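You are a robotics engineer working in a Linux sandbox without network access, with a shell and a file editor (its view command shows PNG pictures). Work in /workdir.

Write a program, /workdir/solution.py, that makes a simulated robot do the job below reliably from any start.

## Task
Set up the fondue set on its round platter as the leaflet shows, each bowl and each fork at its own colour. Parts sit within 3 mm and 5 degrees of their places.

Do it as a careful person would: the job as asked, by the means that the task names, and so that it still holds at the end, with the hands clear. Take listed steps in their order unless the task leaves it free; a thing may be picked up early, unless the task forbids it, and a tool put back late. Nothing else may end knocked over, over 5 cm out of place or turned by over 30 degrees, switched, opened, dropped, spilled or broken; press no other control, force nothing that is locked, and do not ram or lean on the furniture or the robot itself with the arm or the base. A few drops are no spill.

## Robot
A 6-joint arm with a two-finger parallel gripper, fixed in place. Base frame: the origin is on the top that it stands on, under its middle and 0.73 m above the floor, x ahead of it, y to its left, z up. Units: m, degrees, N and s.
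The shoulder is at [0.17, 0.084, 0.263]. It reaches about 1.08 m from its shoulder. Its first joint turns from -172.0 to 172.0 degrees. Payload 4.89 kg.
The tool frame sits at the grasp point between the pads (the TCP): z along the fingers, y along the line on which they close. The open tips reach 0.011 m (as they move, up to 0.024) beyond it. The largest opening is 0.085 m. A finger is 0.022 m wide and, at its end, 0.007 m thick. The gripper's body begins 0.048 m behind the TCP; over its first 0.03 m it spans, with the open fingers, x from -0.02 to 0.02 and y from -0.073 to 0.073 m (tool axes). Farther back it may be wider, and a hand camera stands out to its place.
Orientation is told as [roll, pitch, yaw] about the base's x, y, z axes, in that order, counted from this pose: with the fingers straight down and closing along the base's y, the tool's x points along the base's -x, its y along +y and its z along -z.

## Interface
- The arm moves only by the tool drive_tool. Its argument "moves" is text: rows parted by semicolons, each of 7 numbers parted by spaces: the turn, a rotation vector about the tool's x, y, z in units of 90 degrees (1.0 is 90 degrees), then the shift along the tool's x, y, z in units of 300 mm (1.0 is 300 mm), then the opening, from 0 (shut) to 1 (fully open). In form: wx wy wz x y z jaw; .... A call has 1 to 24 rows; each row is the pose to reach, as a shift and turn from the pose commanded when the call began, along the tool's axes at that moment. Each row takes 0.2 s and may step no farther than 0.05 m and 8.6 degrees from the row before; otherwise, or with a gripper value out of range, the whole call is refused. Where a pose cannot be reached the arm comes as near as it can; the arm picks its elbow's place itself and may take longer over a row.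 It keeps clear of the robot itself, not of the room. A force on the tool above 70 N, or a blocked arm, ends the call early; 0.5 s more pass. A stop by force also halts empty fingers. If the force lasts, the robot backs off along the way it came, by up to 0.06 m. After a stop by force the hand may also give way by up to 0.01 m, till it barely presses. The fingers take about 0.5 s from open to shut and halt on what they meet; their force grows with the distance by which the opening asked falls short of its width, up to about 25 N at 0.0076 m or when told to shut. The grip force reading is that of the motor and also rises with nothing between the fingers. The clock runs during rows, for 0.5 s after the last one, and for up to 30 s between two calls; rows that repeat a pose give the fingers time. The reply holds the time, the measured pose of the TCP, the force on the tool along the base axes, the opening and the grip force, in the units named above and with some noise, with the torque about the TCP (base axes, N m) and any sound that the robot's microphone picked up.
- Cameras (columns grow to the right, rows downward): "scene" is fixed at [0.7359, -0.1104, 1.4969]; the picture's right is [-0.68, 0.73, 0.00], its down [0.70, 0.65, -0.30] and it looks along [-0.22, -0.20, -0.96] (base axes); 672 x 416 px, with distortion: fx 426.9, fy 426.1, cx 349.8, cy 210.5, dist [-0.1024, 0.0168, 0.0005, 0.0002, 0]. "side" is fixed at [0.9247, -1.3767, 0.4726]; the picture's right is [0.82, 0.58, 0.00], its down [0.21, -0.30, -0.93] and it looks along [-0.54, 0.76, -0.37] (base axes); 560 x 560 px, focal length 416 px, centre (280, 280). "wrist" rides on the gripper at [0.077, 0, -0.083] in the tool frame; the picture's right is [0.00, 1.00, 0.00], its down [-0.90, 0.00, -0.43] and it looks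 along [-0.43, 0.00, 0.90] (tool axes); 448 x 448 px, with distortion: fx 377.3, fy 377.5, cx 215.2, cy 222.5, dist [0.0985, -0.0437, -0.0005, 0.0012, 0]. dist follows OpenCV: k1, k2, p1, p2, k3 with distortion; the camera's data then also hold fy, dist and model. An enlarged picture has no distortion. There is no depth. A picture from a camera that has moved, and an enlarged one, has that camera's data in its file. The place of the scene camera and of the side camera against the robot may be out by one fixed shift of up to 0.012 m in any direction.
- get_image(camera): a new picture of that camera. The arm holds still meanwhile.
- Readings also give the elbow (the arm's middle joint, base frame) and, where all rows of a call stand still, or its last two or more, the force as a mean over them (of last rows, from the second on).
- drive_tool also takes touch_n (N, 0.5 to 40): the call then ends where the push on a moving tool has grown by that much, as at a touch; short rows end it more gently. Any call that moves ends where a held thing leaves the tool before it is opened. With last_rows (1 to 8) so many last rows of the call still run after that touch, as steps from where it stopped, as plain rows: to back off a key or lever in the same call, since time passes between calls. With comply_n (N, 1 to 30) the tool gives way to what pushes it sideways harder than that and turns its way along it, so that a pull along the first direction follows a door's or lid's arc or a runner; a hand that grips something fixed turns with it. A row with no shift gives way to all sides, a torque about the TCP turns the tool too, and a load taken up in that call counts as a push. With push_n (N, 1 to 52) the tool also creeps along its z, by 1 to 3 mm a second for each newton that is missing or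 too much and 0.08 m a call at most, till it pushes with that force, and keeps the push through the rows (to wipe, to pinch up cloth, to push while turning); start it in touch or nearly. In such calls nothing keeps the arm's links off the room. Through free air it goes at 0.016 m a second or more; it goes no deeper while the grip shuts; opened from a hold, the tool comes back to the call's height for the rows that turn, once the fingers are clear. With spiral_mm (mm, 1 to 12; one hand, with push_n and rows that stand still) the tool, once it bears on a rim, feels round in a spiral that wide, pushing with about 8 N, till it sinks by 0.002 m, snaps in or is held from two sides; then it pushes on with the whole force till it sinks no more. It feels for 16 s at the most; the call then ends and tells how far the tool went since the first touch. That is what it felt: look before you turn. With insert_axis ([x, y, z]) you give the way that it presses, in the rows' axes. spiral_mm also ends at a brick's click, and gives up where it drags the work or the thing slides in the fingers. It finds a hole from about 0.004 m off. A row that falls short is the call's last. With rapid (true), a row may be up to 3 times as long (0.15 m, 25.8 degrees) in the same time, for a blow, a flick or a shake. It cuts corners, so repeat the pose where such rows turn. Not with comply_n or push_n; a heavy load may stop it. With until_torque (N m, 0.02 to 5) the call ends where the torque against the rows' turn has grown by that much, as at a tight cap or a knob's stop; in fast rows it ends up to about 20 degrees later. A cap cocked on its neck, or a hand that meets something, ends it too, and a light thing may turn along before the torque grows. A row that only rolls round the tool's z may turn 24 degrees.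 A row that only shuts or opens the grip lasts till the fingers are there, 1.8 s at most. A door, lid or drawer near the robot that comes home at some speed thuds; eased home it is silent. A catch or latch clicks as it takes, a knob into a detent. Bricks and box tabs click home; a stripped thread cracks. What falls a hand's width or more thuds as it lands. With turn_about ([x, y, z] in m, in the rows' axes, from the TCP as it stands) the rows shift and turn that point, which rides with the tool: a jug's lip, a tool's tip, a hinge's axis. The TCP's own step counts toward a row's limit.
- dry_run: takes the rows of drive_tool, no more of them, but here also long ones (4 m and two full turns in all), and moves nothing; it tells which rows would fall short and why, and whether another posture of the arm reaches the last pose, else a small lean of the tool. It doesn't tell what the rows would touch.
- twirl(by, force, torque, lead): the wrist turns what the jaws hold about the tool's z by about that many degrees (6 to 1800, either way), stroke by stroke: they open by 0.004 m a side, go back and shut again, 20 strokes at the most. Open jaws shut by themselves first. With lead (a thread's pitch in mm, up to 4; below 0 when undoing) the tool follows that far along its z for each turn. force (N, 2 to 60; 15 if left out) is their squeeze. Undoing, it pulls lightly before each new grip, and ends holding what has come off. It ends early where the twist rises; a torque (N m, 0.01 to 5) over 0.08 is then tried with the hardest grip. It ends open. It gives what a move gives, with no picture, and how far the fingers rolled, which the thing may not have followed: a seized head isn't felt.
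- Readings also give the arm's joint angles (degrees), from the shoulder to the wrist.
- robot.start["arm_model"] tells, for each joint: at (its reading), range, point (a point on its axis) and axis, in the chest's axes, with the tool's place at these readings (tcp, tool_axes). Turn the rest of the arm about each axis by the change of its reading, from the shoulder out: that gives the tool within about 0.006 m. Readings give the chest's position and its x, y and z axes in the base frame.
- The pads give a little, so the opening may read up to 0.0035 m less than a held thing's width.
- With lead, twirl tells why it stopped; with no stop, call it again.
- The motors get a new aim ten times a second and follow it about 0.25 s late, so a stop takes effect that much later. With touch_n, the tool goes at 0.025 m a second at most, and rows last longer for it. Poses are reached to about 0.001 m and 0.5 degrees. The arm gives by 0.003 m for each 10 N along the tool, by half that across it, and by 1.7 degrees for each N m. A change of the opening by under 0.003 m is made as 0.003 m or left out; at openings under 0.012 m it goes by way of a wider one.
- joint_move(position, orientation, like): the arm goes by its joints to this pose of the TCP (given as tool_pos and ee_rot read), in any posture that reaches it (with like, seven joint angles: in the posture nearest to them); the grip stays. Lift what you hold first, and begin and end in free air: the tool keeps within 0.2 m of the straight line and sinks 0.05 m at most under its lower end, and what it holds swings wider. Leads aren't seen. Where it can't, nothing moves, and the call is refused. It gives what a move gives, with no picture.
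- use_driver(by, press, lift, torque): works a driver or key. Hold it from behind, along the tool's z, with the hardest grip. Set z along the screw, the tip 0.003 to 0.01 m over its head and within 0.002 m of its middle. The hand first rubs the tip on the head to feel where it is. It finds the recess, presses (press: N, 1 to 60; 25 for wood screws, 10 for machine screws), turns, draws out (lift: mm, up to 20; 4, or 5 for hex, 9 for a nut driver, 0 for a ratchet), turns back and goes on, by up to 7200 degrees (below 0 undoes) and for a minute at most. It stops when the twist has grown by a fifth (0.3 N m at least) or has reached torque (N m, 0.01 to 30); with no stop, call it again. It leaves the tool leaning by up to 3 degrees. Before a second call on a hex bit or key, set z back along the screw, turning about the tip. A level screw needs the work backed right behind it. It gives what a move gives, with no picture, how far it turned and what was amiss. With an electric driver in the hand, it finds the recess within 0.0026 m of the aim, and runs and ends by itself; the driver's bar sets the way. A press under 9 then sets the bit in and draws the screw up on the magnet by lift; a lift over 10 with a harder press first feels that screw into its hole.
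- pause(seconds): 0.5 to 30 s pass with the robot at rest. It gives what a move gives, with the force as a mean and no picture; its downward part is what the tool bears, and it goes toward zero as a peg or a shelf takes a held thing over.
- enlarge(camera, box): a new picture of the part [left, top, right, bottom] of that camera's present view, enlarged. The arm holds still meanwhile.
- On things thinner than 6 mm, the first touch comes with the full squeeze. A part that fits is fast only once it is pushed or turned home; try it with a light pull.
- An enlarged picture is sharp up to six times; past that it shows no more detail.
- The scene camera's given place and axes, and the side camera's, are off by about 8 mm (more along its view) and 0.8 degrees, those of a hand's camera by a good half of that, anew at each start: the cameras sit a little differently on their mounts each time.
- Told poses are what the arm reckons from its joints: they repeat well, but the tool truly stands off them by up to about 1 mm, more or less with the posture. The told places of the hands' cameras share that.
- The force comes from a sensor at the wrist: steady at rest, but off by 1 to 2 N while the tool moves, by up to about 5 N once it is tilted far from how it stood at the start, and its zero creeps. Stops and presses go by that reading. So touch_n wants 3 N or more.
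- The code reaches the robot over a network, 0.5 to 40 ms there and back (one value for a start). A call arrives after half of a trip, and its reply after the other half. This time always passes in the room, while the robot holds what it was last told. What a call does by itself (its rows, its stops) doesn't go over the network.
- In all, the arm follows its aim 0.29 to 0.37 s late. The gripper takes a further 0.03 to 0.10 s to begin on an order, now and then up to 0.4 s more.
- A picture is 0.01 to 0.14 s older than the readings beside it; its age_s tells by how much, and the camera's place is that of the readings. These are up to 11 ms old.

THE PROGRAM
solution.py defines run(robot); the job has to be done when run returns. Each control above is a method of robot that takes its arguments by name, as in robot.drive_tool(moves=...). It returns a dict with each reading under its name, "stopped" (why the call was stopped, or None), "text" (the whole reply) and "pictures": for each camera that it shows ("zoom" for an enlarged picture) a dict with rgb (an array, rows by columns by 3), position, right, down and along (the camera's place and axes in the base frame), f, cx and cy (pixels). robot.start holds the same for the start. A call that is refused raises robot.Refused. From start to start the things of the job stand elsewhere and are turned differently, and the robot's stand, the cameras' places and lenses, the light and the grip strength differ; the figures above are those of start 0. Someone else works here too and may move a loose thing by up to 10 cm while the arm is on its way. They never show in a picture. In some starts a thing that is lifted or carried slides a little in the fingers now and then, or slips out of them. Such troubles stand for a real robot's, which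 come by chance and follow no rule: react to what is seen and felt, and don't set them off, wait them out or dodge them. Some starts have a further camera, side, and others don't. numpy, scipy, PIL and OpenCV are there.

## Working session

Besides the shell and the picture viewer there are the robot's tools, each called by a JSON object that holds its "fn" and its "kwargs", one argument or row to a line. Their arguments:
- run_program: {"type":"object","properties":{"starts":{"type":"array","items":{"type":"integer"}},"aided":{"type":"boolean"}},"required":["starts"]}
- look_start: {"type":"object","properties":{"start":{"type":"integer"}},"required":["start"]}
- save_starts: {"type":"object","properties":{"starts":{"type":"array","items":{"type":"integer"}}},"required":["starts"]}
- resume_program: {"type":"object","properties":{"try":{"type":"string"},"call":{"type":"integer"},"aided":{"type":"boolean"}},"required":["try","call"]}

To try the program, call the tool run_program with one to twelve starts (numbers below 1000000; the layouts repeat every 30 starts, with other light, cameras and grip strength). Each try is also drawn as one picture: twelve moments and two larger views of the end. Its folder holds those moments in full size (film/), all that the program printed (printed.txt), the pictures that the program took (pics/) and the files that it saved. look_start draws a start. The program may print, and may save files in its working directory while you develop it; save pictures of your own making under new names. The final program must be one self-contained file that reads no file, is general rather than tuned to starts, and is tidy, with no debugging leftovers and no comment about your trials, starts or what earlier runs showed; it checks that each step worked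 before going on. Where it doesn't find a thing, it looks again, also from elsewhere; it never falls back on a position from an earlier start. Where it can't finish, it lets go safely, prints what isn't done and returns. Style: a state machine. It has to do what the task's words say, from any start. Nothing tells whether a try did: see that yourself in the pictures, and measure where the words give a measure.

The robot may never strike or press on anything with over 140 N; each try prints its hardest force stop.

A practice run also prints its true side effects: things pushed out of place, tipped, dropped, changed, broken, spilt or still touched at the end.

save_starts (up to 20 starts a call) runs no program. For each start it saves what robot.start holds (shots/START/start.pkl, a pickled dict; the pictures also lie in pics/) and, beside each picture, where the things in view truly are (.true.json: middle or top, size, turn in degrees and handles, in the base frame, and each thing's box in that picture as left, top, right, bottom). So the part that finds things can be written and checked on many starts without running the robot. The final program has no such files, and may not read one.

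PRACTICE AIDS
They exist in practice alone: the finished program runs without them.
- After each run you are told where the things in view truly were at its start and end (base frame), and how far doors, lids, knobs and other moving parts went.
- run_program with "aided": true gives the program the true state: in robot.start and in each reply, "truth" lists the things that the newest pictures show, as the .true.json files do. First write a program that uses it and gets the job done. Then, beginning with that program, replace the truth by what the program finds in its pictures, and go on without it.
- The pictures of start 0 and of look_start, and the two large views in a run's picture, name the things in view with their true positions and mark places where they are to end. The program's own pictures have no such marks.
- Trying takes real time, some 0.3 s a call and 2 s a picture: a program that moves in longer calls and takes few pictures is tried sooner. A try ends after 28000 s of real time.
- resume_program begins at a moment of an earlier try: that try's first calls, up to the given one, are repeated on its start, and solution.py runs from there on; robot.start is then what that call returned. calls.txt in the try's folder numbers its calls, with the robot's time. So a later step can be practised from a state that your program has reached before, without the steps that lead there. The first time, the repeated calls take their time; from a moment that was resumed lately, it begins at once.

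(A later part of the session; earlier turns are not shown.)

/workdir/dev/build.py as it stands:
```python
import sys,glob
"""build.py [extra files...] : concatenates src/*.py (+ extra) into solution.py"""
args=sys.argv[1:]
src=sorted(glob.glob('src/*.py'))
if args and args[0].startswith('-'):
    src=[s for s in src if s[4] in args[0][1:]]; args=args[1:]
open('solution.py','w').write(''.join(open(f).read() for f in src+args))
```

View /workdir/tmp/a.png

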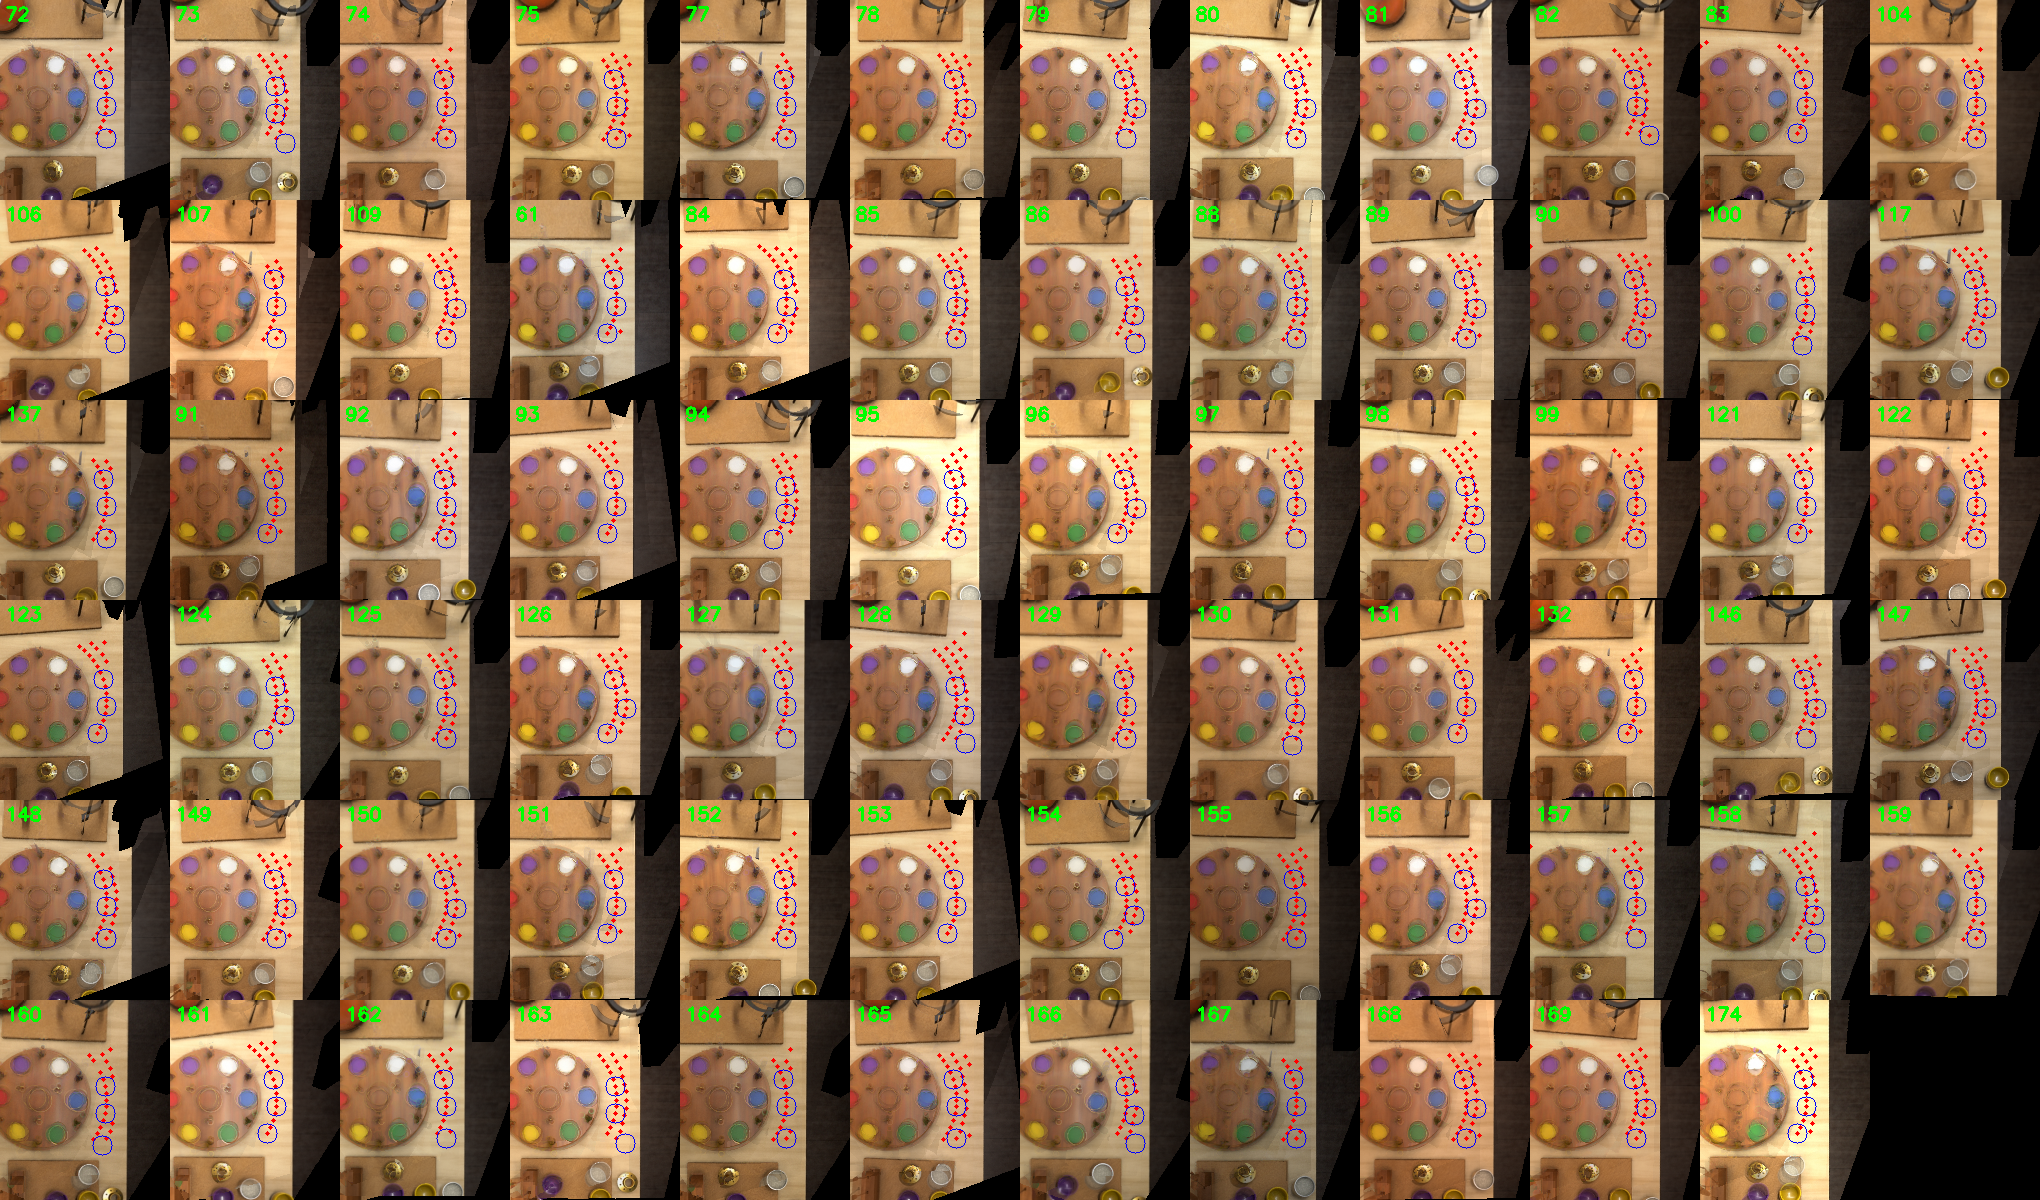

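```bash
cd /workdir && python3 dev/build.py && rm -rf tmp/src_039b tmp/src_041 && cp -r src tmp/src_041 && cp solution.py tmp/solution_041.py && diff tmp/solution_039.py solution.py
```

```text
719c719
<                wood=(5, 28, 0.3, 1, 0.04, 2), paper=(0, 360, 0, 0.17, 0.4, 2), table=(20, 52, 0.17, 0.55, 0.22, 2))
---
>                wood=(5, 28, 0.3, 1, 0.04, 2), paper=(0, 360, 0, 0.17, 0.4, 2), table=(20, 90, 0.11, 0.44, 0.38, 2))
1219c1219
<             around = np.vstack([circle(EXTENT[part.kind], 24, spot), spot])
---
>             around = np.vstack([circle(SOLIDS[part.kind][0][2] + 0.012, 24, spot), spot])
```

{"fn": "run_program", "kwargs": {
  "starts": [174,182,183,184,185,186,187,188,189,190,191,192]
}}

```text
start 174: the program ran to its end; ended at 1019 s after 617 calls; force stops 0; side effects: none; picture: runs/041_start174/film.png
truly, at the start (base frame, m): fondue platter middle [0.254, -0.473, 0.041], turned 89.0 degrees; spirit burner middle [0.407, -0.266, 0.023], turned 14.0 degrees; burner top middle [0.307, -0.264, 0.02], turned 90.0 degrees; iron pot stand middle [0.383, -0.759, 0.052], turned 89.0 degrees; fondue pot middle [0.122, -0.829, 0.05], turned 180.0 degrees; splash ring middle [0.379, -0.92, 0.022], turned 89.0 degrees; red sauce bowl middle [0.307, -0.112, 0.026], turned 90.0 degrees; red fondue fork middle [0.2, -0.17, 0.123], turned 90.0 degrees; yellow sauce bowl middle [0.395, -0.188, 0.026], turned 90.0 degrees; yellow fondue fork middle [0.2, -0.05, 0.123], turned 90.0 degrees; green sauce bowl middle [0.261, -0.021, 0.026], turned -31.0 degrees; green fondue fork middle [0.2, -0.25, 0.123], turned 90.0 degrees; blue sauce bowl middle [0.395, -0.036, 0.026], turned 90.0 degrees; blue fondue fork middle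 [0.2, -0.09, 0.123], turned 90.0 degrees; white sauce bowl middle [0.478, -0.139, 0.018], turned -15.0 degrees; white fondue fork middle [0.2, -0.13, 0.123], turned 90.0 degrees
truly, at the end (base frame, m): fondue platter middle [0.254, -0.473, 0.041], turned 89.0 degrees; spirit burner middle [0.254, -0.473, 0.037], turned 12.0 degrees; burner top middle [0.254, -0.473, 0.057], turned 89.0 degrees; iron pot stand middle [0.254, -0.473, 0.066], turned 88.0 degrees; fondue pot middle [0.279, -0.433, 0.145], turned 59.0 degrees; splash ring middle [0.255, -0.473, 0.195], turned 88.0 degrees; red sauce bowl middle [0.146, -0.471, 0.04], turned 28.0 degrees; red fondue fork middle [0.149, -0.407, 0.137], turned 90.0 degrees; yellow sauce bowl middle [0.202, -0.379, 0.04], turned 15.0 degrees; yellow fondue fork middle [0.259, -0.347, 0.137], turned 89.0 degrees; green sauce bowl middle [0.31, -0.381, 0.04], turned -47.0 degrees; green fondue fork middle [0.367, -0.413, 0.137], turned 82.0 degrees; blue sauce bowl middle [0.362, -0.476, 0.04], turned 73.0 degrees; blue fondue fork middle [0.363, -0.539, 0.137], turned 92.0 degrees; white sauce bowl middle [0.306, -0.567, 0.04], turned -32.0 degrees; white fondue fork middle [0.252, -0.599, 0.137], turned 90.0 degrees
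The fondue set is set up.

start 182: the program ran to its end; ended at 1325 s after 805 calls; force stops 0; side effects: none; picture: runs/041_start182/film.png
truly, at the start (base frame, m): fondue platter middle [0.254, -0.482, 0.041], turned 86.0 degrees; spirit burner middle [0.394, -0.196, 0.023], turned 170.0 degrees; burner top middle [0.307, -0.264, 0.02], turned 90.0 degrees; iron pot stand middle [0.365, -0.739, 0.052], turned 92.0 degrees; fondue pot middle [0.135, -0.859, 0.05], turned 118.0 degrees; splash ring middle [0.384, -0.917, 0.022], turned 160.0 degrees; red sauce bowl middle [0.307, -0.112, 0.026], turned 90.0 degrees; red fondue fork middle [0.2, -0.17, 0.123], turned 90.0 degrees; yellow sauce bowl middle [0.497, -0.21, 0.018], turned 55.0 degrees; yellow fondue fork middle [0.199, -0.05, 0.123], turned 90.0 degrees; green sauce bowl middle [0.265, -0.013, 0.026], turned 139.0 degrees; green fondue fork middle [0.2, -0.25, 0.123], turned 90.0 degrees; blue sauce bowl middle [0.384, -0.041, 0.026], turned 89.0 degrees; blue fondue fork middle [0.199, -0.09, 0.123], turned 90.0 degrees; white sauce bowl middle [0.395, -0.112, 0.026], turned 90.0 degrees; white fondue fork middle [0.2, -0.13, 0.123], turned 90.0 degrees
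truly, at the end (base frame, m): fondue platter middle [0.254, -0.482, 0.041], turned 86.0 degrees; spirit burner middle [0.254, -0.483, 0.037], turned -178.0 degrees; burner top middle [0.255, -0.482, 0.057], turned 87.0 degrees; iron pot stand middle [0.254, -0.483, 0.066], turned 86.0 degrees; fondue pot middle [0.28, -0.442, 0.145], turned 57.0 degrees; splash ring middle [0.254, -0.482, 0.195], turned 147.0 degrees; red sauce bowl middle [0.146, -0.476, 0.04], turned 26.0 degrees; red fondue fork middle [0.152, -0.412, 0.137], turned 87.0 degrees; yellow sauce bowl middle [0.206, -0.385, 0.04], turned 52.0 degrees; yellow fondue fork middle [0.259, -0.356, 0.137], turned 86.0 degrees; green sauce bowl middle [0.314, -0.392, 0.04], turned 105.0 degrees; green fondue fork middle [0.365, -0.426, 0.137], turned 85.0 degrees; blue sauce bowl middle [0.363, -0.489, 0.04], turned 70.0 degrees; blue fondue fork middle [0.361, -0.552, 0.137], turned 87.0 degrees; white sauce bowl middle [0.303, -0.578, 0.04], turned 132.0 degrees; white fondue fork middle [0.25, -0.608, 0.137], turned 87.0 degrees
The fondue set is set up.

start 183: the program ran to its end; ended at 996 s after 629 calls; force stops 0; side effects: none; picture: runs/041_start183/film.png
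truly, at the start (base frame, m): fondue platter middle [0.32, -0.47, 0.041], turned 91.0 degrees; spirit burner middle [0.429, -0.262, 0.023], turned 89.0 degrees; burner top middle [0.341, -0.26, 0.02], turned 89.0 degrees; iron pot stand middle [0.462, -0.771, 0.05], turned -6.0 degrees; fondue pot middle [0.187, -0.886, 0.051], turned -174.0 degrees; splash ring middle [0.413, -0.916, 0.022], turned 86.0 degrees; red sauce bowl middle [0.343, -0.108, 0.026], turned 89.0 degrees; red fondue fork middle [0.235, -0.165, 0.123], turned 89.0 degrees; yellow sauce bowl middle [0.43, -0.186, 0.026], turned 89.0 degrees; yellow fondue fork middle [0.237, -0.045, 0.123], turned 89.0 degrees; green sauce bowl middle [0.344, -0.032, 0.026], turned 89.0 degrees; green fondue fork middle [0.234, -0.245, 0.123], turned 89.0 degrees; blue sauce bowl middle [0.516, -0.063, 0.018], turned 108.0 degrees; blue fondue fork middle [0.236, -0.085, 0.123], turned 89.0 degrees; white sauce bowl middle [0.517, -0.152, 0.018], turned 95.0 degrees; white fondue fork middle [0.236, -0.125, 0.123], turned 89.0 degrees
truly, at the end (base frame, m): fondue platter middle [0.32, -0.47, 0.041], turned 91.0 degrees; spirit burner middle [0.319, -0.47, 0.037], turned 90.0 degrees; burner top middle [0.319, -0.47, 0.057], turned 91.0 degrees; iron pot stand middle [0.32, -0.47, 0.066], turned -29.0 degrees; fondue pot middle [0.343, -0.428, 0.145], turned 61.0 degrees; splash ring middle [0.32, -0.47, 0.195], turned 90.0 degrees; red sauce bowl middle [0.212, -0.472, 0.04], turned 30.0 degrees; red fondue fork middle [0.212, -0.408, 0.137], turned 92.0 degrees; yellow sauce bowl middle [0.264, -0.378, 0.04], turned 15.0 degrees; yellow fondue fork middle [0.321, -0.344, 0.137], turned 91.0 degrees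; green sauce bowl middle [0.373, -0.375, 0.04], turned 15.0 degrees; green fondue fork middle [0.431, -0.405, 0.137], turned 88.0 degrees; blue sauce bowl middle [0.428, -0.468, 0.04], turned 109.0 degrees; blue fondue fork middle [0.432, -0.532, 0.137], turned 91.0 degrees; white sauce bowl middle [0.376, -0.563, 0.04], turned 110.0 degrees; white fondue fork middle [0.324, -0.596, 0.137], turned 91.0 degrees
The fondue set is set up.

start 184: the program ran to its end; ended at 895 s after 557 calls; force stops 0; side effects: none; picture: runs/041_start184/film.png
truly, at the start (base frame, m): fondue platter middle [0.298, -0.475, 0.041], turned 88.0 degrees; spirit burner middle [0.443, -0.263, 0.023], turned 90.0 degrees; burner top middle [0.355, -0.263, 0.02], turned 90.0 degrees; iron pot stand middle [0.493, -0.718, 0.047], turned 178.0 degrees; fondue pot middle [0.188, -0.797, 0.051], turned 179.0 degrees; splash ring middle [0.461, -0.917, 0.022], turned 105.0 degrees; red sauce bowl middle [0.355, -0.111, 0.026], turned 90.0 degrees; red fondue fork middle [0.247, -0.17, 0.123], turned 90.0 degrees; yellow sauce bowl middle [0.443, -0.187, 0.026], turned 90.0 degrees; yellow fondue fork middle [0.247, -0.05, 0.123], turned 90.0 degrees; green sauce bowl middle [0.321, -0.021, 0.026], turned 132.0 degrees; green fondue fork middle [0.247, -0.25, 0.123], turned 90.0 degrees; blue sauce bowl middle [0.443, -0.035, 0.026], turned 90.0 degrees; blue fondue fork middle [0.247, -0.09, 0.123], turned 90.0 degrees; white sauce bowl middle [0.443, -0.111, 0.026], turned 90.0 degrees; white fondue fork middle [0.247, -0.13, 0.123], turned 90.0 degrees
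truly, at the end (base frame, m): fondue platter middle [0.298, -0.475, 0.041], turned 88.0 degrees; spirit burner middle [0.298, -0.475, 0.037], turned 103.0 degrees; burner top middle [0.298, -0.475, 0.057], turned 89.0 degrees; iron pot stand middle [0.298, -0.476, 0.066], turned -151.0 degrees; fondue pot middle [0.323, -0.434, 0.145], turned 59.0 degrees; splash ring middle [0.298, -0.475, 0.195], turned 87.0 degrees; red sauce bowl middle [0.191, -0.472, 0.04], turned 29.0 degrees; red fondue fork middle [0.193, -0.409, 0.137], turned 90.0 degrees; yellow sauce bowl middle [0.247, -0.38, 0.04], turned 13.0 degrees; yellow fondue fork middle [0.299, -0.349, 0.137], turned 90.0 degrees; green sauce bowl middle [0.355, -0.383, 0.04], turned 101.0 degrees; green fondue fork middle [0.411, -0.416, 0.137], turned 88.0 degrees; blue sauce bowl middle [0.406, -0.478, 0.04], turned 73.0 degrees; blue fondue fork middle [0.408, -0.541, 0.137], turned 92.0 degrees; white sauce bowl middle [0.35, -0.57, 0.04], turned 28.0 degrees; white fondue fork middle [0.297, -0.601, 0.137], turned 90.0 degrees
The fondue set is set up.

start 185: the program ran to its end; ended at 951 s after 582 calls; force stops 0; side effects: none; picture: runs/041_start185/film.png
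truly, at the start (base frame, m): fondue platter middle [0.301, -0.483, 0.041], turned 86.0 degrees; spirit burner middle [0.531, -0.201, 0.015], turned 21.0 degrees; burner top middle [0.355, -0.263, 0.02], turned 90.0 degrees; iron pot stand middle [0.502, -0.759, 0.047], turned 40.0 degrees; fondue pot middle [0.167, -0.821, 0.051], turned 173.0 degrees; splash ring middle [0.432, -0.934, 0.022], turned 5.0 degrees; red sauce bowl middle [0.333, -0.109, 0.026], turned 179.0 degrees; red fondue fork middle [0.247, -0.17, 0.123], turned 90.0 degrees; yellow sauce bowl middle [0.443, -0.187, 0.026], turned 90.0 degrees; yellow fondue fork middle [0.246, -0.05, 0.123], turned 90.0 degrees; green sauce bowl middle [0.355, -0.035, 0.026], turned 90.0 degrees; green fondue fork middle [0.247, -0.25, 0.123], turned 90.0 degrees; blue sauce bowl middle [0.462, -0.019, 0.026], turned 73.0 degrees; blue fondue fork middle [0.247, -0.09, 0.123], turned 90.0 degrees; white sauce bowl middle [0.463, -0.109, 0.026], turned -82.0 degrees; white fondue fork middle [0.247, -0.13, 0.123], turned 90.0 degrees
truly, at the end (base frame, m): fondue platter middle [0.301, -0.483, 0.041], turned 86.0 degrees; spirit burner middle [0.301, -0.483, 0.037], turned 18.0 degrees; burner top middle [0.301, -0.483, 0.057], turned 86.0 degrees; iron pot stand middle [0.301, -0.484, 0.066], turned 86.0 degrees; fondue pot middle [0.327, -0.443, 0.145], turned 57.0 degrees; splash ring middle [0.301, -0.483, 0.195], turned 27.0 degrees; red sauce bowl middle [0.194, -0.477, 0.04], turned 85.0 degrees; red fondue fork middle [0.199, -0.414, 0.137], turned 86.0 degrees; yellow sauce bowl middle [0.253, -0.387, 0.04], turned 12.0 degrees; yellow fondue fork middle [0.311, -0.358, 0.137], turned 83.0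 degrees; green sauce bowl middle [0.362, -0.394, 0.04], turned 11.0 degrees; green fondue fork middle [0.411, -0.427, 0.137], turned 86.0 degrees; blue sauce bowl middle [0.409, -0.49, 0.04], turned 70.0 degrees; blue fondue fork middle [0.408, -0.553, 0.137], turned 86.0 degrees; white sauce bowl middle [0.35, -0.58, 0.04], turned -25.0 degrees; white fondue fork middle [0.292, -0.609, 0.137], turned 87.0 degrees
The fondue set is set up.

start 186: the program ran to its end; ended at 970 s after 601 calls; force stops 0; side effects: none; picture: runs/041_start186/film.png
truly, at the start (base frame, m): fondue platter middle [0.249, -0.467, 0.041], turned 90.0 degrees; spirit burner middle [0.395, -0.264, 0.023], turned 90.0 degrees; burner top middle [0.307, -0.264, 0.02], turned 90.0 degrees; iron pot stand middle [0.382, -0.732, 0.052], turned 90.0 degrees; fondue pot middle [0.157, -0.851, 0.05], turned 113.0 degrees; splash ring middle [0.436, -0.886, 0.022], turned 178.0 degrees; red sauce bowl middle [0.307, -0.112, 0.026], turned 90.0 degrees; red fondue fork middle [0.2, -0.17, 0.123], turned 90.0 degrees; yellow sauce bowl middle [0.455, -0.175, 0.022], turned -121.0 degrees; yellow fondue fork middle [0.2, -0.05, 0.123], turned 90.0 degrees; green sauce bowl middle [0.262, -0.018, 0.026], turned 91.0 degrees; green fondue fork middle [0.2, -0.25, 0.123], turned 90.0 degrees; blue sauce bowl middle [0.389, -0.065, 0.026], turned -16.0 degrees; blue fondue fork middle [0.2, -0.09, 0.123], turned 90.0 degrees; white sauce bowl middle [0.477, -0.082, 0.018], turned -19.0 degrees; white fondue fork middle [0.2, -0.13, 0.123], turned 90.0 degrees
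truly, at the end (base frame, m): fondue platter middle [0.249, -0.467, 0.041], turned 90.0 degrees; spirit burner middle [0.25, -0.467, 0.037], turned 90.0 degrees; burner top middle [0.25, -0.467, 0.057], turned 91.0 degrees; iron pot stand middle [0.249, -0.467, 0.066], turned 90.0 degrees; fondue pot middle [0.272, -0.426, 0.145], turned 61.0 degrees; splash ring middle [0.249, -0.467, 0.195], turned 151.0 degrees; red sauce bowl middle [0.142, -0.468, 0.04], turned 31.0 degrees; red fondue fork middle [0.142, -0.405, 0.137], turned 91.0 degrees; yellow sauce bowl middle [0.195, -0.373, 0.04], turned -151.0 degrees; yellow fondue fork middle [0.245, -0.341, 0.137], turned 92.0 degrees; green sauce bowl middle [0.303, -0.373, 0.04], turned 77.0 degrees; green fondue fork middle [0.359, -0.403, 0.137], turned 90.0 degrees; blue sauce bowl middle [0.358, -0.466, 0.04], turned -30.0 degrees; blue fondue fork middle [0.361, -0.529, 0.137], turned 90.0 degrees; white sauce bowl middle [0.304, -0.561, 0.04], turned -33.0 degrees; white fondue fork middle [0.253, -0.593, 0.137], turned 90.0 degrees
The fondue set is set up.

start 187: the program ran to its end; ended at 874 s after 555 calls; force stops 0; side effects: none; picture: runs/041_start187/film.png
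truly, at the start (base frame, m): fondue platter middle [0.268, -0.474, 0.041], turned 87.0 degrees; spirit burner middle [0.475, -0.131, 0.015], turned -75.0 degrees; burner top middle [0.307, -0.264, 0.02], turned 90.0 degrees; iron pot stand middle [0.372, -0.751, 0.052], turned 91.0 degrees; fondue pot middle [0.214, -0.813, 0.05], turned 91.0 degrees; splash ring middle [0.374, -0.912, 0.022], turned 91.0 degrees; red sauce bowl middle [0.307, -0.112, 0.026], turned 90.0 degrees; red fondue fork middle [0.2, -0.17, 0.123], turned 90.0 degrees; yellow sauce bowl middle [0.395, -0.188, 0.026], turned 90.0 degrees; yellow fondue fork middle [0.2, -0.05, 0.123], turned 90.0 degrees; green sauce bowl middle [0.278, -0.022, 0.026], turned 74.0 degrees; green fondue fork middle [0.2, -0.25, 0.123], turned 90.0 degrees; blue sauce bowl middle [0.395, -0.036, 0.026], turned 90.0 degrees; blue fondue fork middle [0.2, -0.09, 0.123], turned 90.0 degrees; white sauce bowl middle [0.395, -0.112, 0.026], turned 90.0 degrees; white fondue fork middle [0.2, -0.13, 0.123], turned 90.0 degrees
truly, at the end (base frame, m): fondue platter middle [0.268, -0.474, 0.041], turned 87.0 degrees; spirit burner middle [0.269, -0.474, 0.037], turned -78.0 degrees; burner top middle [0.268, -0.474, 0.057], turned 87.0 degrees; iron pot stand middle [0.269, -0.475, 0.066], turned 87.0 degrees; fondue pot middle [0.294, -0.435, 0.145], turned 58.0 degrees; splash ring middle [0.269, -0.475, 0.195], turned 88.0 degrees; red sauce bowl middle [0.161, -0.468, 0.04], turned 12.0 degrees; red fondue fork middle [0.163, -0.406, 0.137], turned 88.0 degrees; yellow sauce bowl middle [0.219, -0.378, 0.04], turned 12.0 degrees; yellow fondue fork middle [0.277, -0.348, 0.137], turned 87.0 degrees;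 green sauce bowl middle [0.327, -0.383, 0.04], turned 56.0 degrees; green fondue fork middle [0.383, -0.416, 0.137], turned 87.0 degrees; blue sauce bowl middle [0.376, -0.479, 0.04], turned 87.0 degrees; blue fondue fork middle [0.377, -0.542, 0.137], turned 87.0 degrees; white sauce bowl middle [0.319, -0.57, 0.04], turned 28.0 degrees; white fondue fork middle [0.265, -0.6, 0.137], turned 88.0 degrees
The fondue set is set up.

start 188: the program ran to its end; ended at 868 s after 565 calls; force stops 0; side effects: none; picture: runs/041_start188/film.png
truly, at the start (base frame, m): fondue platter middle [0.248, -0.483, 0.041], turned 92.0 degrees; spirit burner middle [0.395, -0.264, 0.023], turned 90.0 degrees; burner top middle [0.482, -0.186, 0.012], turned -5.0 degrees; iron pot stand middle [0.35, -0.756, 0.052], turned 95.0 degrees; fondue pot middle [0.171, -0.867, 0.05], turned -99.0 degrees; splash ring middle [0.394, -0.922, 0.022], turned 132.0 degrees; red sauce bowl middle [0.307, -0.112, 0.026], turned 90.0 degrees; red fondue fork middle [0.2, -0.17, 0.123], turned 90.0 degrees; yellow sauce bowl middle [0.395, -0.188, 0.026], turned 90.0 degrees; yellow fondue fork middle [0.2, -0.05, 0.123], turned 90.0 degrees; green sauce bowl middle [0.307, -0.036, 0.026], turned 90.0 degrees; green fondue fork middle [0.2, -0.25, 0.123], turned 90.0 degrees; blue sauce bowl middle [0.406, -0.018, 0.026], turned -167.0 degrees; blue fondue fork middle [0.2, -0.09, 0.123], turned 90.0 degrees; white sauce bowl middle [0.395, -0.112, 0.026], turned 90.0 degrees; white fondue fork middle [0.2, -0.13, 0.123], turned 90.0 degrees
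truly, at the end (base frame, m): fondue platter middle [0.249, -0.483, 0.041], turned 92.0 degrees; spirit burner middle [0.248, -0.483, 0.037], turned 122.0 degrees; burner top middle [0.249, -0.483, 0.057], turned 2.0 degrees; iron pot stand middle [0.249, -0.483, 0.066], turned 92.0 degrees; fondue pot middle [0.272, -0.441, 0.145], turned 61.0 degrees; splash ring middle [0.248, -0.483, 0.195], turned 92.0 degrees; red sauce bowl middle [0.141, -0.488, 0.04], turned 17.0 degrees; red fondue fork middle [0.139, -0.424, 0.137], turned 93.0 degrees; yellow sauce bowl middle [0.191, -0.392, 0.04], turned 62.0 degrees; yellow fondue fork middle [0.246, -0.357, 0.137], turned 92.0 degrees; green sauce bowl middle [0.3, -0.388, 0.04], turned 17.0 degrees; green fondue fork middle [0.357, -0.416, 0.137], turned 92.0 degrees; blue sauce bowl middle [0.356, -0.479, 0.04], turned -133.0 degrees; blue fondue fork middle [0.363, -0.542, 0.137], turned 92.0 degrees; white sauce bowl middle [0.307, -0.574, 0.04], turned 92.0 degrees; white fondue fork middle [0.252, -0.609, 0.137], turned 93.0 degrees
LIFT: stopped in row 5: the held thing left the tool; the commanded pose is now the measured one
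LIFT: stopped in row 5: the held thing left the tool; the commanded pose is now the measured one
The fondue set is set up.

start 189: the program ran to its end; ended at 839 s after 547 calls; force stops 0; side effects: none; picture: runs/041_start189/film.png
truly, at the start (base frame, m): fondue platter middle [0.308, -0.43, 0.041], turned 95.0 degrees; spirit burner middle [0.443, -0.213, 0.023], turned 90.0 degrees; burner top middle [0.355, -0.213, 0.02], turned 90.0 degrees; iron pot stand middle [0.42, -0.698, 0.052], turned 91.0 degrees; fondue pot middle [0.207, -0.824, 0.051], turned -111.0 degrees; splash ring middle [0.474, -0.874, 0.022], turned -93.0 degrees; red sauce bowl middle [0.355, -0.061, 0.026], turned 90.0 degrees; red fondue fork middle [0.247, -0.12, 0.123], turned 90.0 degrees; yellow sauce bowl middle [0.443, -0.137, 0.026], turned 90.0 degrees; yellow fondue fork middle [0.247, 0.0, 0.123], turned 90.0 degrees; green sauce bowl middle [0.355, 0.015, 0.026], turned 90.0 degrees; green fondue fork middle [0.247, -0.2, 0.123], turned 90.0 degrees; blue sauce bowl middle [0.458, 0.039, 0.026], turned -100.0 degrees; blue fondue fork middle [0.247, -0.04, 0.123], turned 90.0 degrees; white sauce bowl middle [0.547, -0.101, 0.018], turned 140.0 degrees; white fondue fork middle [0.247, -0.08, 0.123], turned 90.0 degrees
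truly, at the end (base frame, m): fondue platter middle [0.308, -0.43, 0.041], turned 95.0 degrees; spirit burner middle [0.309, -0.43, 0.037], turned 124.0 degrees; burner top middle [0.308, -0.43, 0.057], turned 50.0 degrees; iron pot stand middle [0.308, -0.431, 0.066], turned 95.0 degrees; fondue pot middle [0.329, -0.388, 0.145], turned 65.0 degrees; splash ring middle [0.308, -0.43, 0.195], turned -145.0 degrees; red sauce bowl middle [0.201, -0.439, 0.04], turned 46.0 degrees; red fondue fork middle [0.195, -0.377, 0.137], turned 95.0 degrees; yellow sauce bowl middle [0.246, -0.342, 0.04], turned -10.0 degrees; yellow fondue fork middle [0.299, -0.304, 0.137], turned 100.0 degrees; green sauce bowl middle [0.353, -0.333, 0.04], turned 35.0 degrees; green fondue fork middle [0.414, -0.358, 0.137], turned 88.0 degrees; blue sauce bowl middle [0.415, -0.422, 0.04], turned -95.0 degrees; blue fondue fork middle [0.425, -0.483, 0.137], turned 95.0 degrees; white sauce bowl middle [0.369, -0.518, 0.04], turned 144.0 degrees; white fondue fork middle [0.316, -0.556, 0.137], turned 95.0 degrees
The fondue set is set up.

start 190: the program ran to its end; ended at 1135 s after 683 calls; force stops 0; side effects: none; picture: runs/041_start190/film.png
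truly, at the start (base frame, m): fondue platter middle [0.307, -0.483, 0.041], turned 92.0 degrees; spirit burner middle [0.443, -0.263, 0.023], turned 90.0 degrees; burner top middle [0.524, -0.193, 0.012], turned -109.0 degrees; iron pot stand middle [0.431, -0.737, 0.052], turned 92.0 degrees; fondue pot middle [0.213, -0.85, 0.051], turned -79.0 degrees; splash ring middle [0.436, -0.898, 0.022], turned 92.0 degrees; red sauce bowl middle [0.355, -0.111, 0.026], turned 90.0 degrees; red fondue fork middle [0.247, -0.17, 0.123], turned 90.0 degrees; yellow sauce bowl middle [0.443, -0.187, 0.026], turned 90.0 degrees; yellow fondue fork middle [0.247, -0.05, 0.123], turned 90.0 degrees; green sauce bowl middle [0.307, -0.028, 0.026], turned -27.0 degrees; green fondue fork middle [0.247, -0.25, 0.123], turned 90.0 degrees; blue sauce bowl middle [0.491, -0.026, 0.024], turned -82.0 degrees; blue fondue fork middle [0.247, -0.09, 0.123], turned 90.0 degrees; white sauce bowl middle [0.443, -0.111, 0.026], turned 90.0 degrees; white fondue fork middle [0.247, -0.13, 0.123], turned 90.0 degrees
truly, at the end (base frame, m): fondue platter middle [0.307, -0.483, 0.041], turned 92.0 degrees; spirit burner middle [0.307, -0.484, 0.037], turned 122.0 degrees; burner top middle [0.307, -0.483, 0.057], turned -88.0 degrees; iron pot stand middle [0.307, -0.484, 0.066], turned 92.0 degrees; fondue pot middle [0.329, -0.441, 0.145], turned 63.0 degrees; splash ring middle [0.307, -0.483, 0.195], turned 92.0 degrees; red sauce bowl middle [0.2, -0.488, 0.04], turned 33.0 degrees; red fondue fork middle [0.198, -0.424, 0.137], turned 92.0 degrees; yellow sauce bowl middle [0.249, -0.392, 0.04], turned 17.0 degrees; yellow fondue fork middle [0.3, -0.357, 0.137], turned 94.0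 degrees; green sauce bowl middle [0.357, -0.388, 0.04], turned -55.0 degrees; green fondue fork middle [0.416, -0.416, 0.137], turned 93.0 degrees; blue sauce bowl middle [0.415, -0.479, 0.04], turned -109.0 degrees; blue fondue fork middle [0.421, -0.542, 0.137], turned 92.0 degrees; white sauce bowl middle [0.365, -0.574, 0.04], turned 32.0 degrees; white fondue fork middle [0.315, -0.609, 0.137], turned 92.0 degrees
GRASP: the pot is not between the fingers
GRASP: the pot is not between the fingers
The fondue set is set up.

start 191: the program ran to its end; ended at 749 s after 436 calls; force stops 0; side effects: fon bowl blue broken; picture: runs/041_start191/film.png
truly, at the start (base frame, m): fondue platter middle [0.323, -0.473, 0.041], turned 90.0 degrees; spirit burner middle [0.434, -0.213, 0.023], turned -90.0 degrees; burner top middle [0.357, -0.264, 0.02], turned 90.0 degrees; iron pot stand middle [0.431, -0.759, 0.052], turned 83.0 degrees; fondue pot middle [0.234, -0.846, 0.051], turned -106.0 degrees; splash ring middle [0.471, -0.923, 0.022], turned -16.0 degrees; red sauce bowl middle [0.357, -0.112, 0.026], turned 90.0 degrees; red fondue fork middle [0.25, -0.17, 0.123], turned 90.0 degrees; yellow sauce bowl middle [0.529, -0.172, 0.018], turned -103.0 degrees; yellow fondue fork middle [0.25, -0.05, 0.123], turned 90.0 degrees; green sauce bowl middle [0.313, -0.029, 0.026], turned -159.0 degrees; green fondue fork middle [0.25, -0.25, 0.123], turned 90.0 degrees; blue sauce bowl middle [0.445, -0.036, 0.026], turned 90.0 degrees; blue fondue fork middle [0.25, -0.09, 0.123], turned 90.0 degrees; white sauce bowl middle [0.445, -0.112, 0.026], turned 90.0 degrees; white fondue fork middle [0.25, -0.13, 0.123], turned 90.0 degrees
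truly, at the end (base frame, m): fondue platter middle [0.323, -0.473, 0.041], turned 90.0 degrees; spirit burner middle [0.323, -0.473, 0.037], turned -90.0 degrees; burner top middle [0.323, -0.473, 0.057], turned 90.0 degrees; iron pot stand middle [0.431, -0.759, 0.052], turned 83.0 degrees; fondue pot middle [0.234, -0.846, 0.051], turned -106.0 degrees; splash ring middle [0.471, -0.923, 0.022], turned -16.0 degrees; red sauce bowl middle [0.215, -0.474, 0.04], turned 16.0 degrees; red fondue fork middle [0.236, -0.17, 0.123], turned 91.0 degrees; yellow sauce bowl middle [0.496, -0.373, 0.018], turned -111.0 degrees; yellow fondue fork middle [0.235, -0.049, 0.123], turned 91.0 degrees; green sauce bowl middle [0.377, -0.379, 0.04], turned 171.0 degrees; green fondue fork middle [0.238, -0.25, 0.123], turned 91.0 degrees; blue sauce bowl middle [0.685, -2.395, -60.721], turned 82.0 degrees; blue fondue fork middle [0.235, -0.09, 0.123], turned 91.0 degrees; white sauce bowl middle [0.378, -0.566, 0.04], turned 120.0 degrees; white fondue fork middle [0.234, -0.13, 0.123], turned 91.0 degrees
APPROACH: the yellow bowl is not where it was seen
CARRY: stopped in row 7: the held thing left the tool; the commanded pose is now the measured one
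APPROACH: the yellow bowl is not where it was seen
APPROACH: the blue bowl is not where it was seen
APPROACH: the yellow bowl is not where it was seen
APPROACH: the blue bowl is not where it was seen
LIFT: stopped in row 5: the held thing left the tool; the commanded pose is now the measured one
APPROACH: the yellow bowl is not where it was seen
APPROACH: the blue bowl is not where it was seen
APPROACH: the yellow bowl is not where it was seen
APPROACH: the blue bowl is not where it was seen
GRASP: the yellow bowl is not where it was seen
APPROACH: the blue bowl is not where it was seen
APPROACH: the yellow bowl is not where it was seen
APPROACH: the blue bowl is not where it was seen
Giving up: the bowl could not be set in its place
Not done: the blue bowl is not in its place; the yellow bowl is not in its place; the stand is not in its place; the pot is not in its place; the ring is not in its place; the red fork is not in its place; the purple fork is not in its place; the white fork is not in its place; the blue fork is not in its place; the yellow fork is not in its place; the green fork is not in its place

start 192: the program ran to its end; ended at 991 s after 621 calls; force stops 0; side effects: none; picture: runs/041_start192/film.png
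truly, at the start (base frame, m): fondue platter middle [0.268, -0.473, 0.041], turned 88.0 degrees; spirit burner middle [0.475, -0.194, 0.015], turned 97.0 degrees; burner top middle [0.307, -0.264, 0.02], turned 90.0 degrees; iron pot stand middle [0.44, -0.739, 0.049], turned -102.0 degrees; fondue pot middle [0.166, -0.782, 0.05], turned -87.0 degrees; splash ring middle [0.433, -0.92, 0.022], turned -16.0 degrees; red sauce bowl middle [0.307, -0.112, 0.026], turned 90.0 degrees; red fondue fork middle [0.2, -0.17, 0.123], turned 90.0 degrees; yellow sauce bowl middle [0.395, -0.188, 0.026], turned 90.0 degrees; yellow fondue fork middle [0.2, -0.05, 0.123], turned 90.0 degrees; green sauce bowl middle [0.262, -0.037, 0.026], turned -1.0 degrees; green fondue fork middle [0.2, -0.25, 0.123], turned 90.0 degrees; blue sauce bowl middle [0.433, -0.037, 0.026], turned 171.0 degrees; blue fondue fork middle [0.2, -0.09, 0.123], turned 90.0 degrees; white sauce bowl middle [0.395, -0.112, 0.026], turned 90.0 degrees; white fondue fork middle [0.2, -0.13, 0.123], turned 90.0 degrees
truly, at the end (base frame, m): fondue platter middle [0.268, -0.473, 0.041], turned 88.0 degrees; spirit burner middle [0.268, -0.473, 0.037], turned 80.0 degrees; burner top middle [0.268, -0.473, 0.057], turned 89.0 degrees; iron pot stand middle [0.268, -0.473, 0.066], turned -151.0 degrees; fondue pot middle [0.293, -0.432, 0.145], turned 57.0 degrees; splash ring middle [0.267, -0.473, 0.195], turned -92.0 degrees; red sauce bowl middle [0.16, -0.47, 0.04], turned 29.0 degrees; red fondue fork middle [0.163, -0.407, 0.137], turned 89.0 degrees; yellow sauce bowl middle [0.216, -0.378, 0.04], turned 14.0 degrees; yellow fondue fork middle [0.274, -0.347, 0.137], turned 88.0 degrees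; green sauce bowl middle [0.325, -0.381, 0.04], turned -17.0 degrees; green fondue fork middle [0.381, -0.413, 0.137], turned 88.0 degrees; blue sauce bowl middle [0.376, -0.477, 0.04], turned -157.0 degrees; blue fondue fork middle [0.377, -0.539, 0.137], turned 88.0 degrees; white sauce bowl middle [0.319, -0.568, 0.04], turned 149.0 degrees; white fondue fork middle [0.266, -0.599, 0.137], turned 90.0 degrees
The fondue set is set up.
```

```bash
cd /workdir; ls runs/041_start191 runs/041_start191/pics | head -30; ls runs/041_start191/pics | wc -l; grep -n "left the tool" runs/041_start191/calls.txt | head; sed -n 1,5p runs/041_start191/calls.txt | cut -c1-300
```

```text
runs/041_start191:
calls.txt
film
film.png
pics
printed.txt
solution.py

runs/041_start191/pics:
000_scene.json
000_scene.png
000_side.json
000_side.png
000_wrist.json
000_wrist.png
003_wrist.json
003_wrist.png
006_wrist.json
006_wrist.png
008_wrist.json
008_wrist.png
011_wrist.json
011_wrist.png
013_wrist.json
013_wrist.png
016_wrist.json
016_wrist.png
018_wrist.json
018_wrist.png
021_wrist.json
310
1 1.5 s drive_tool
2 4.2 s drive_tool
3 4.2 s get_image
4 7.7 s drive_tool
5 7.7 s get_image
```

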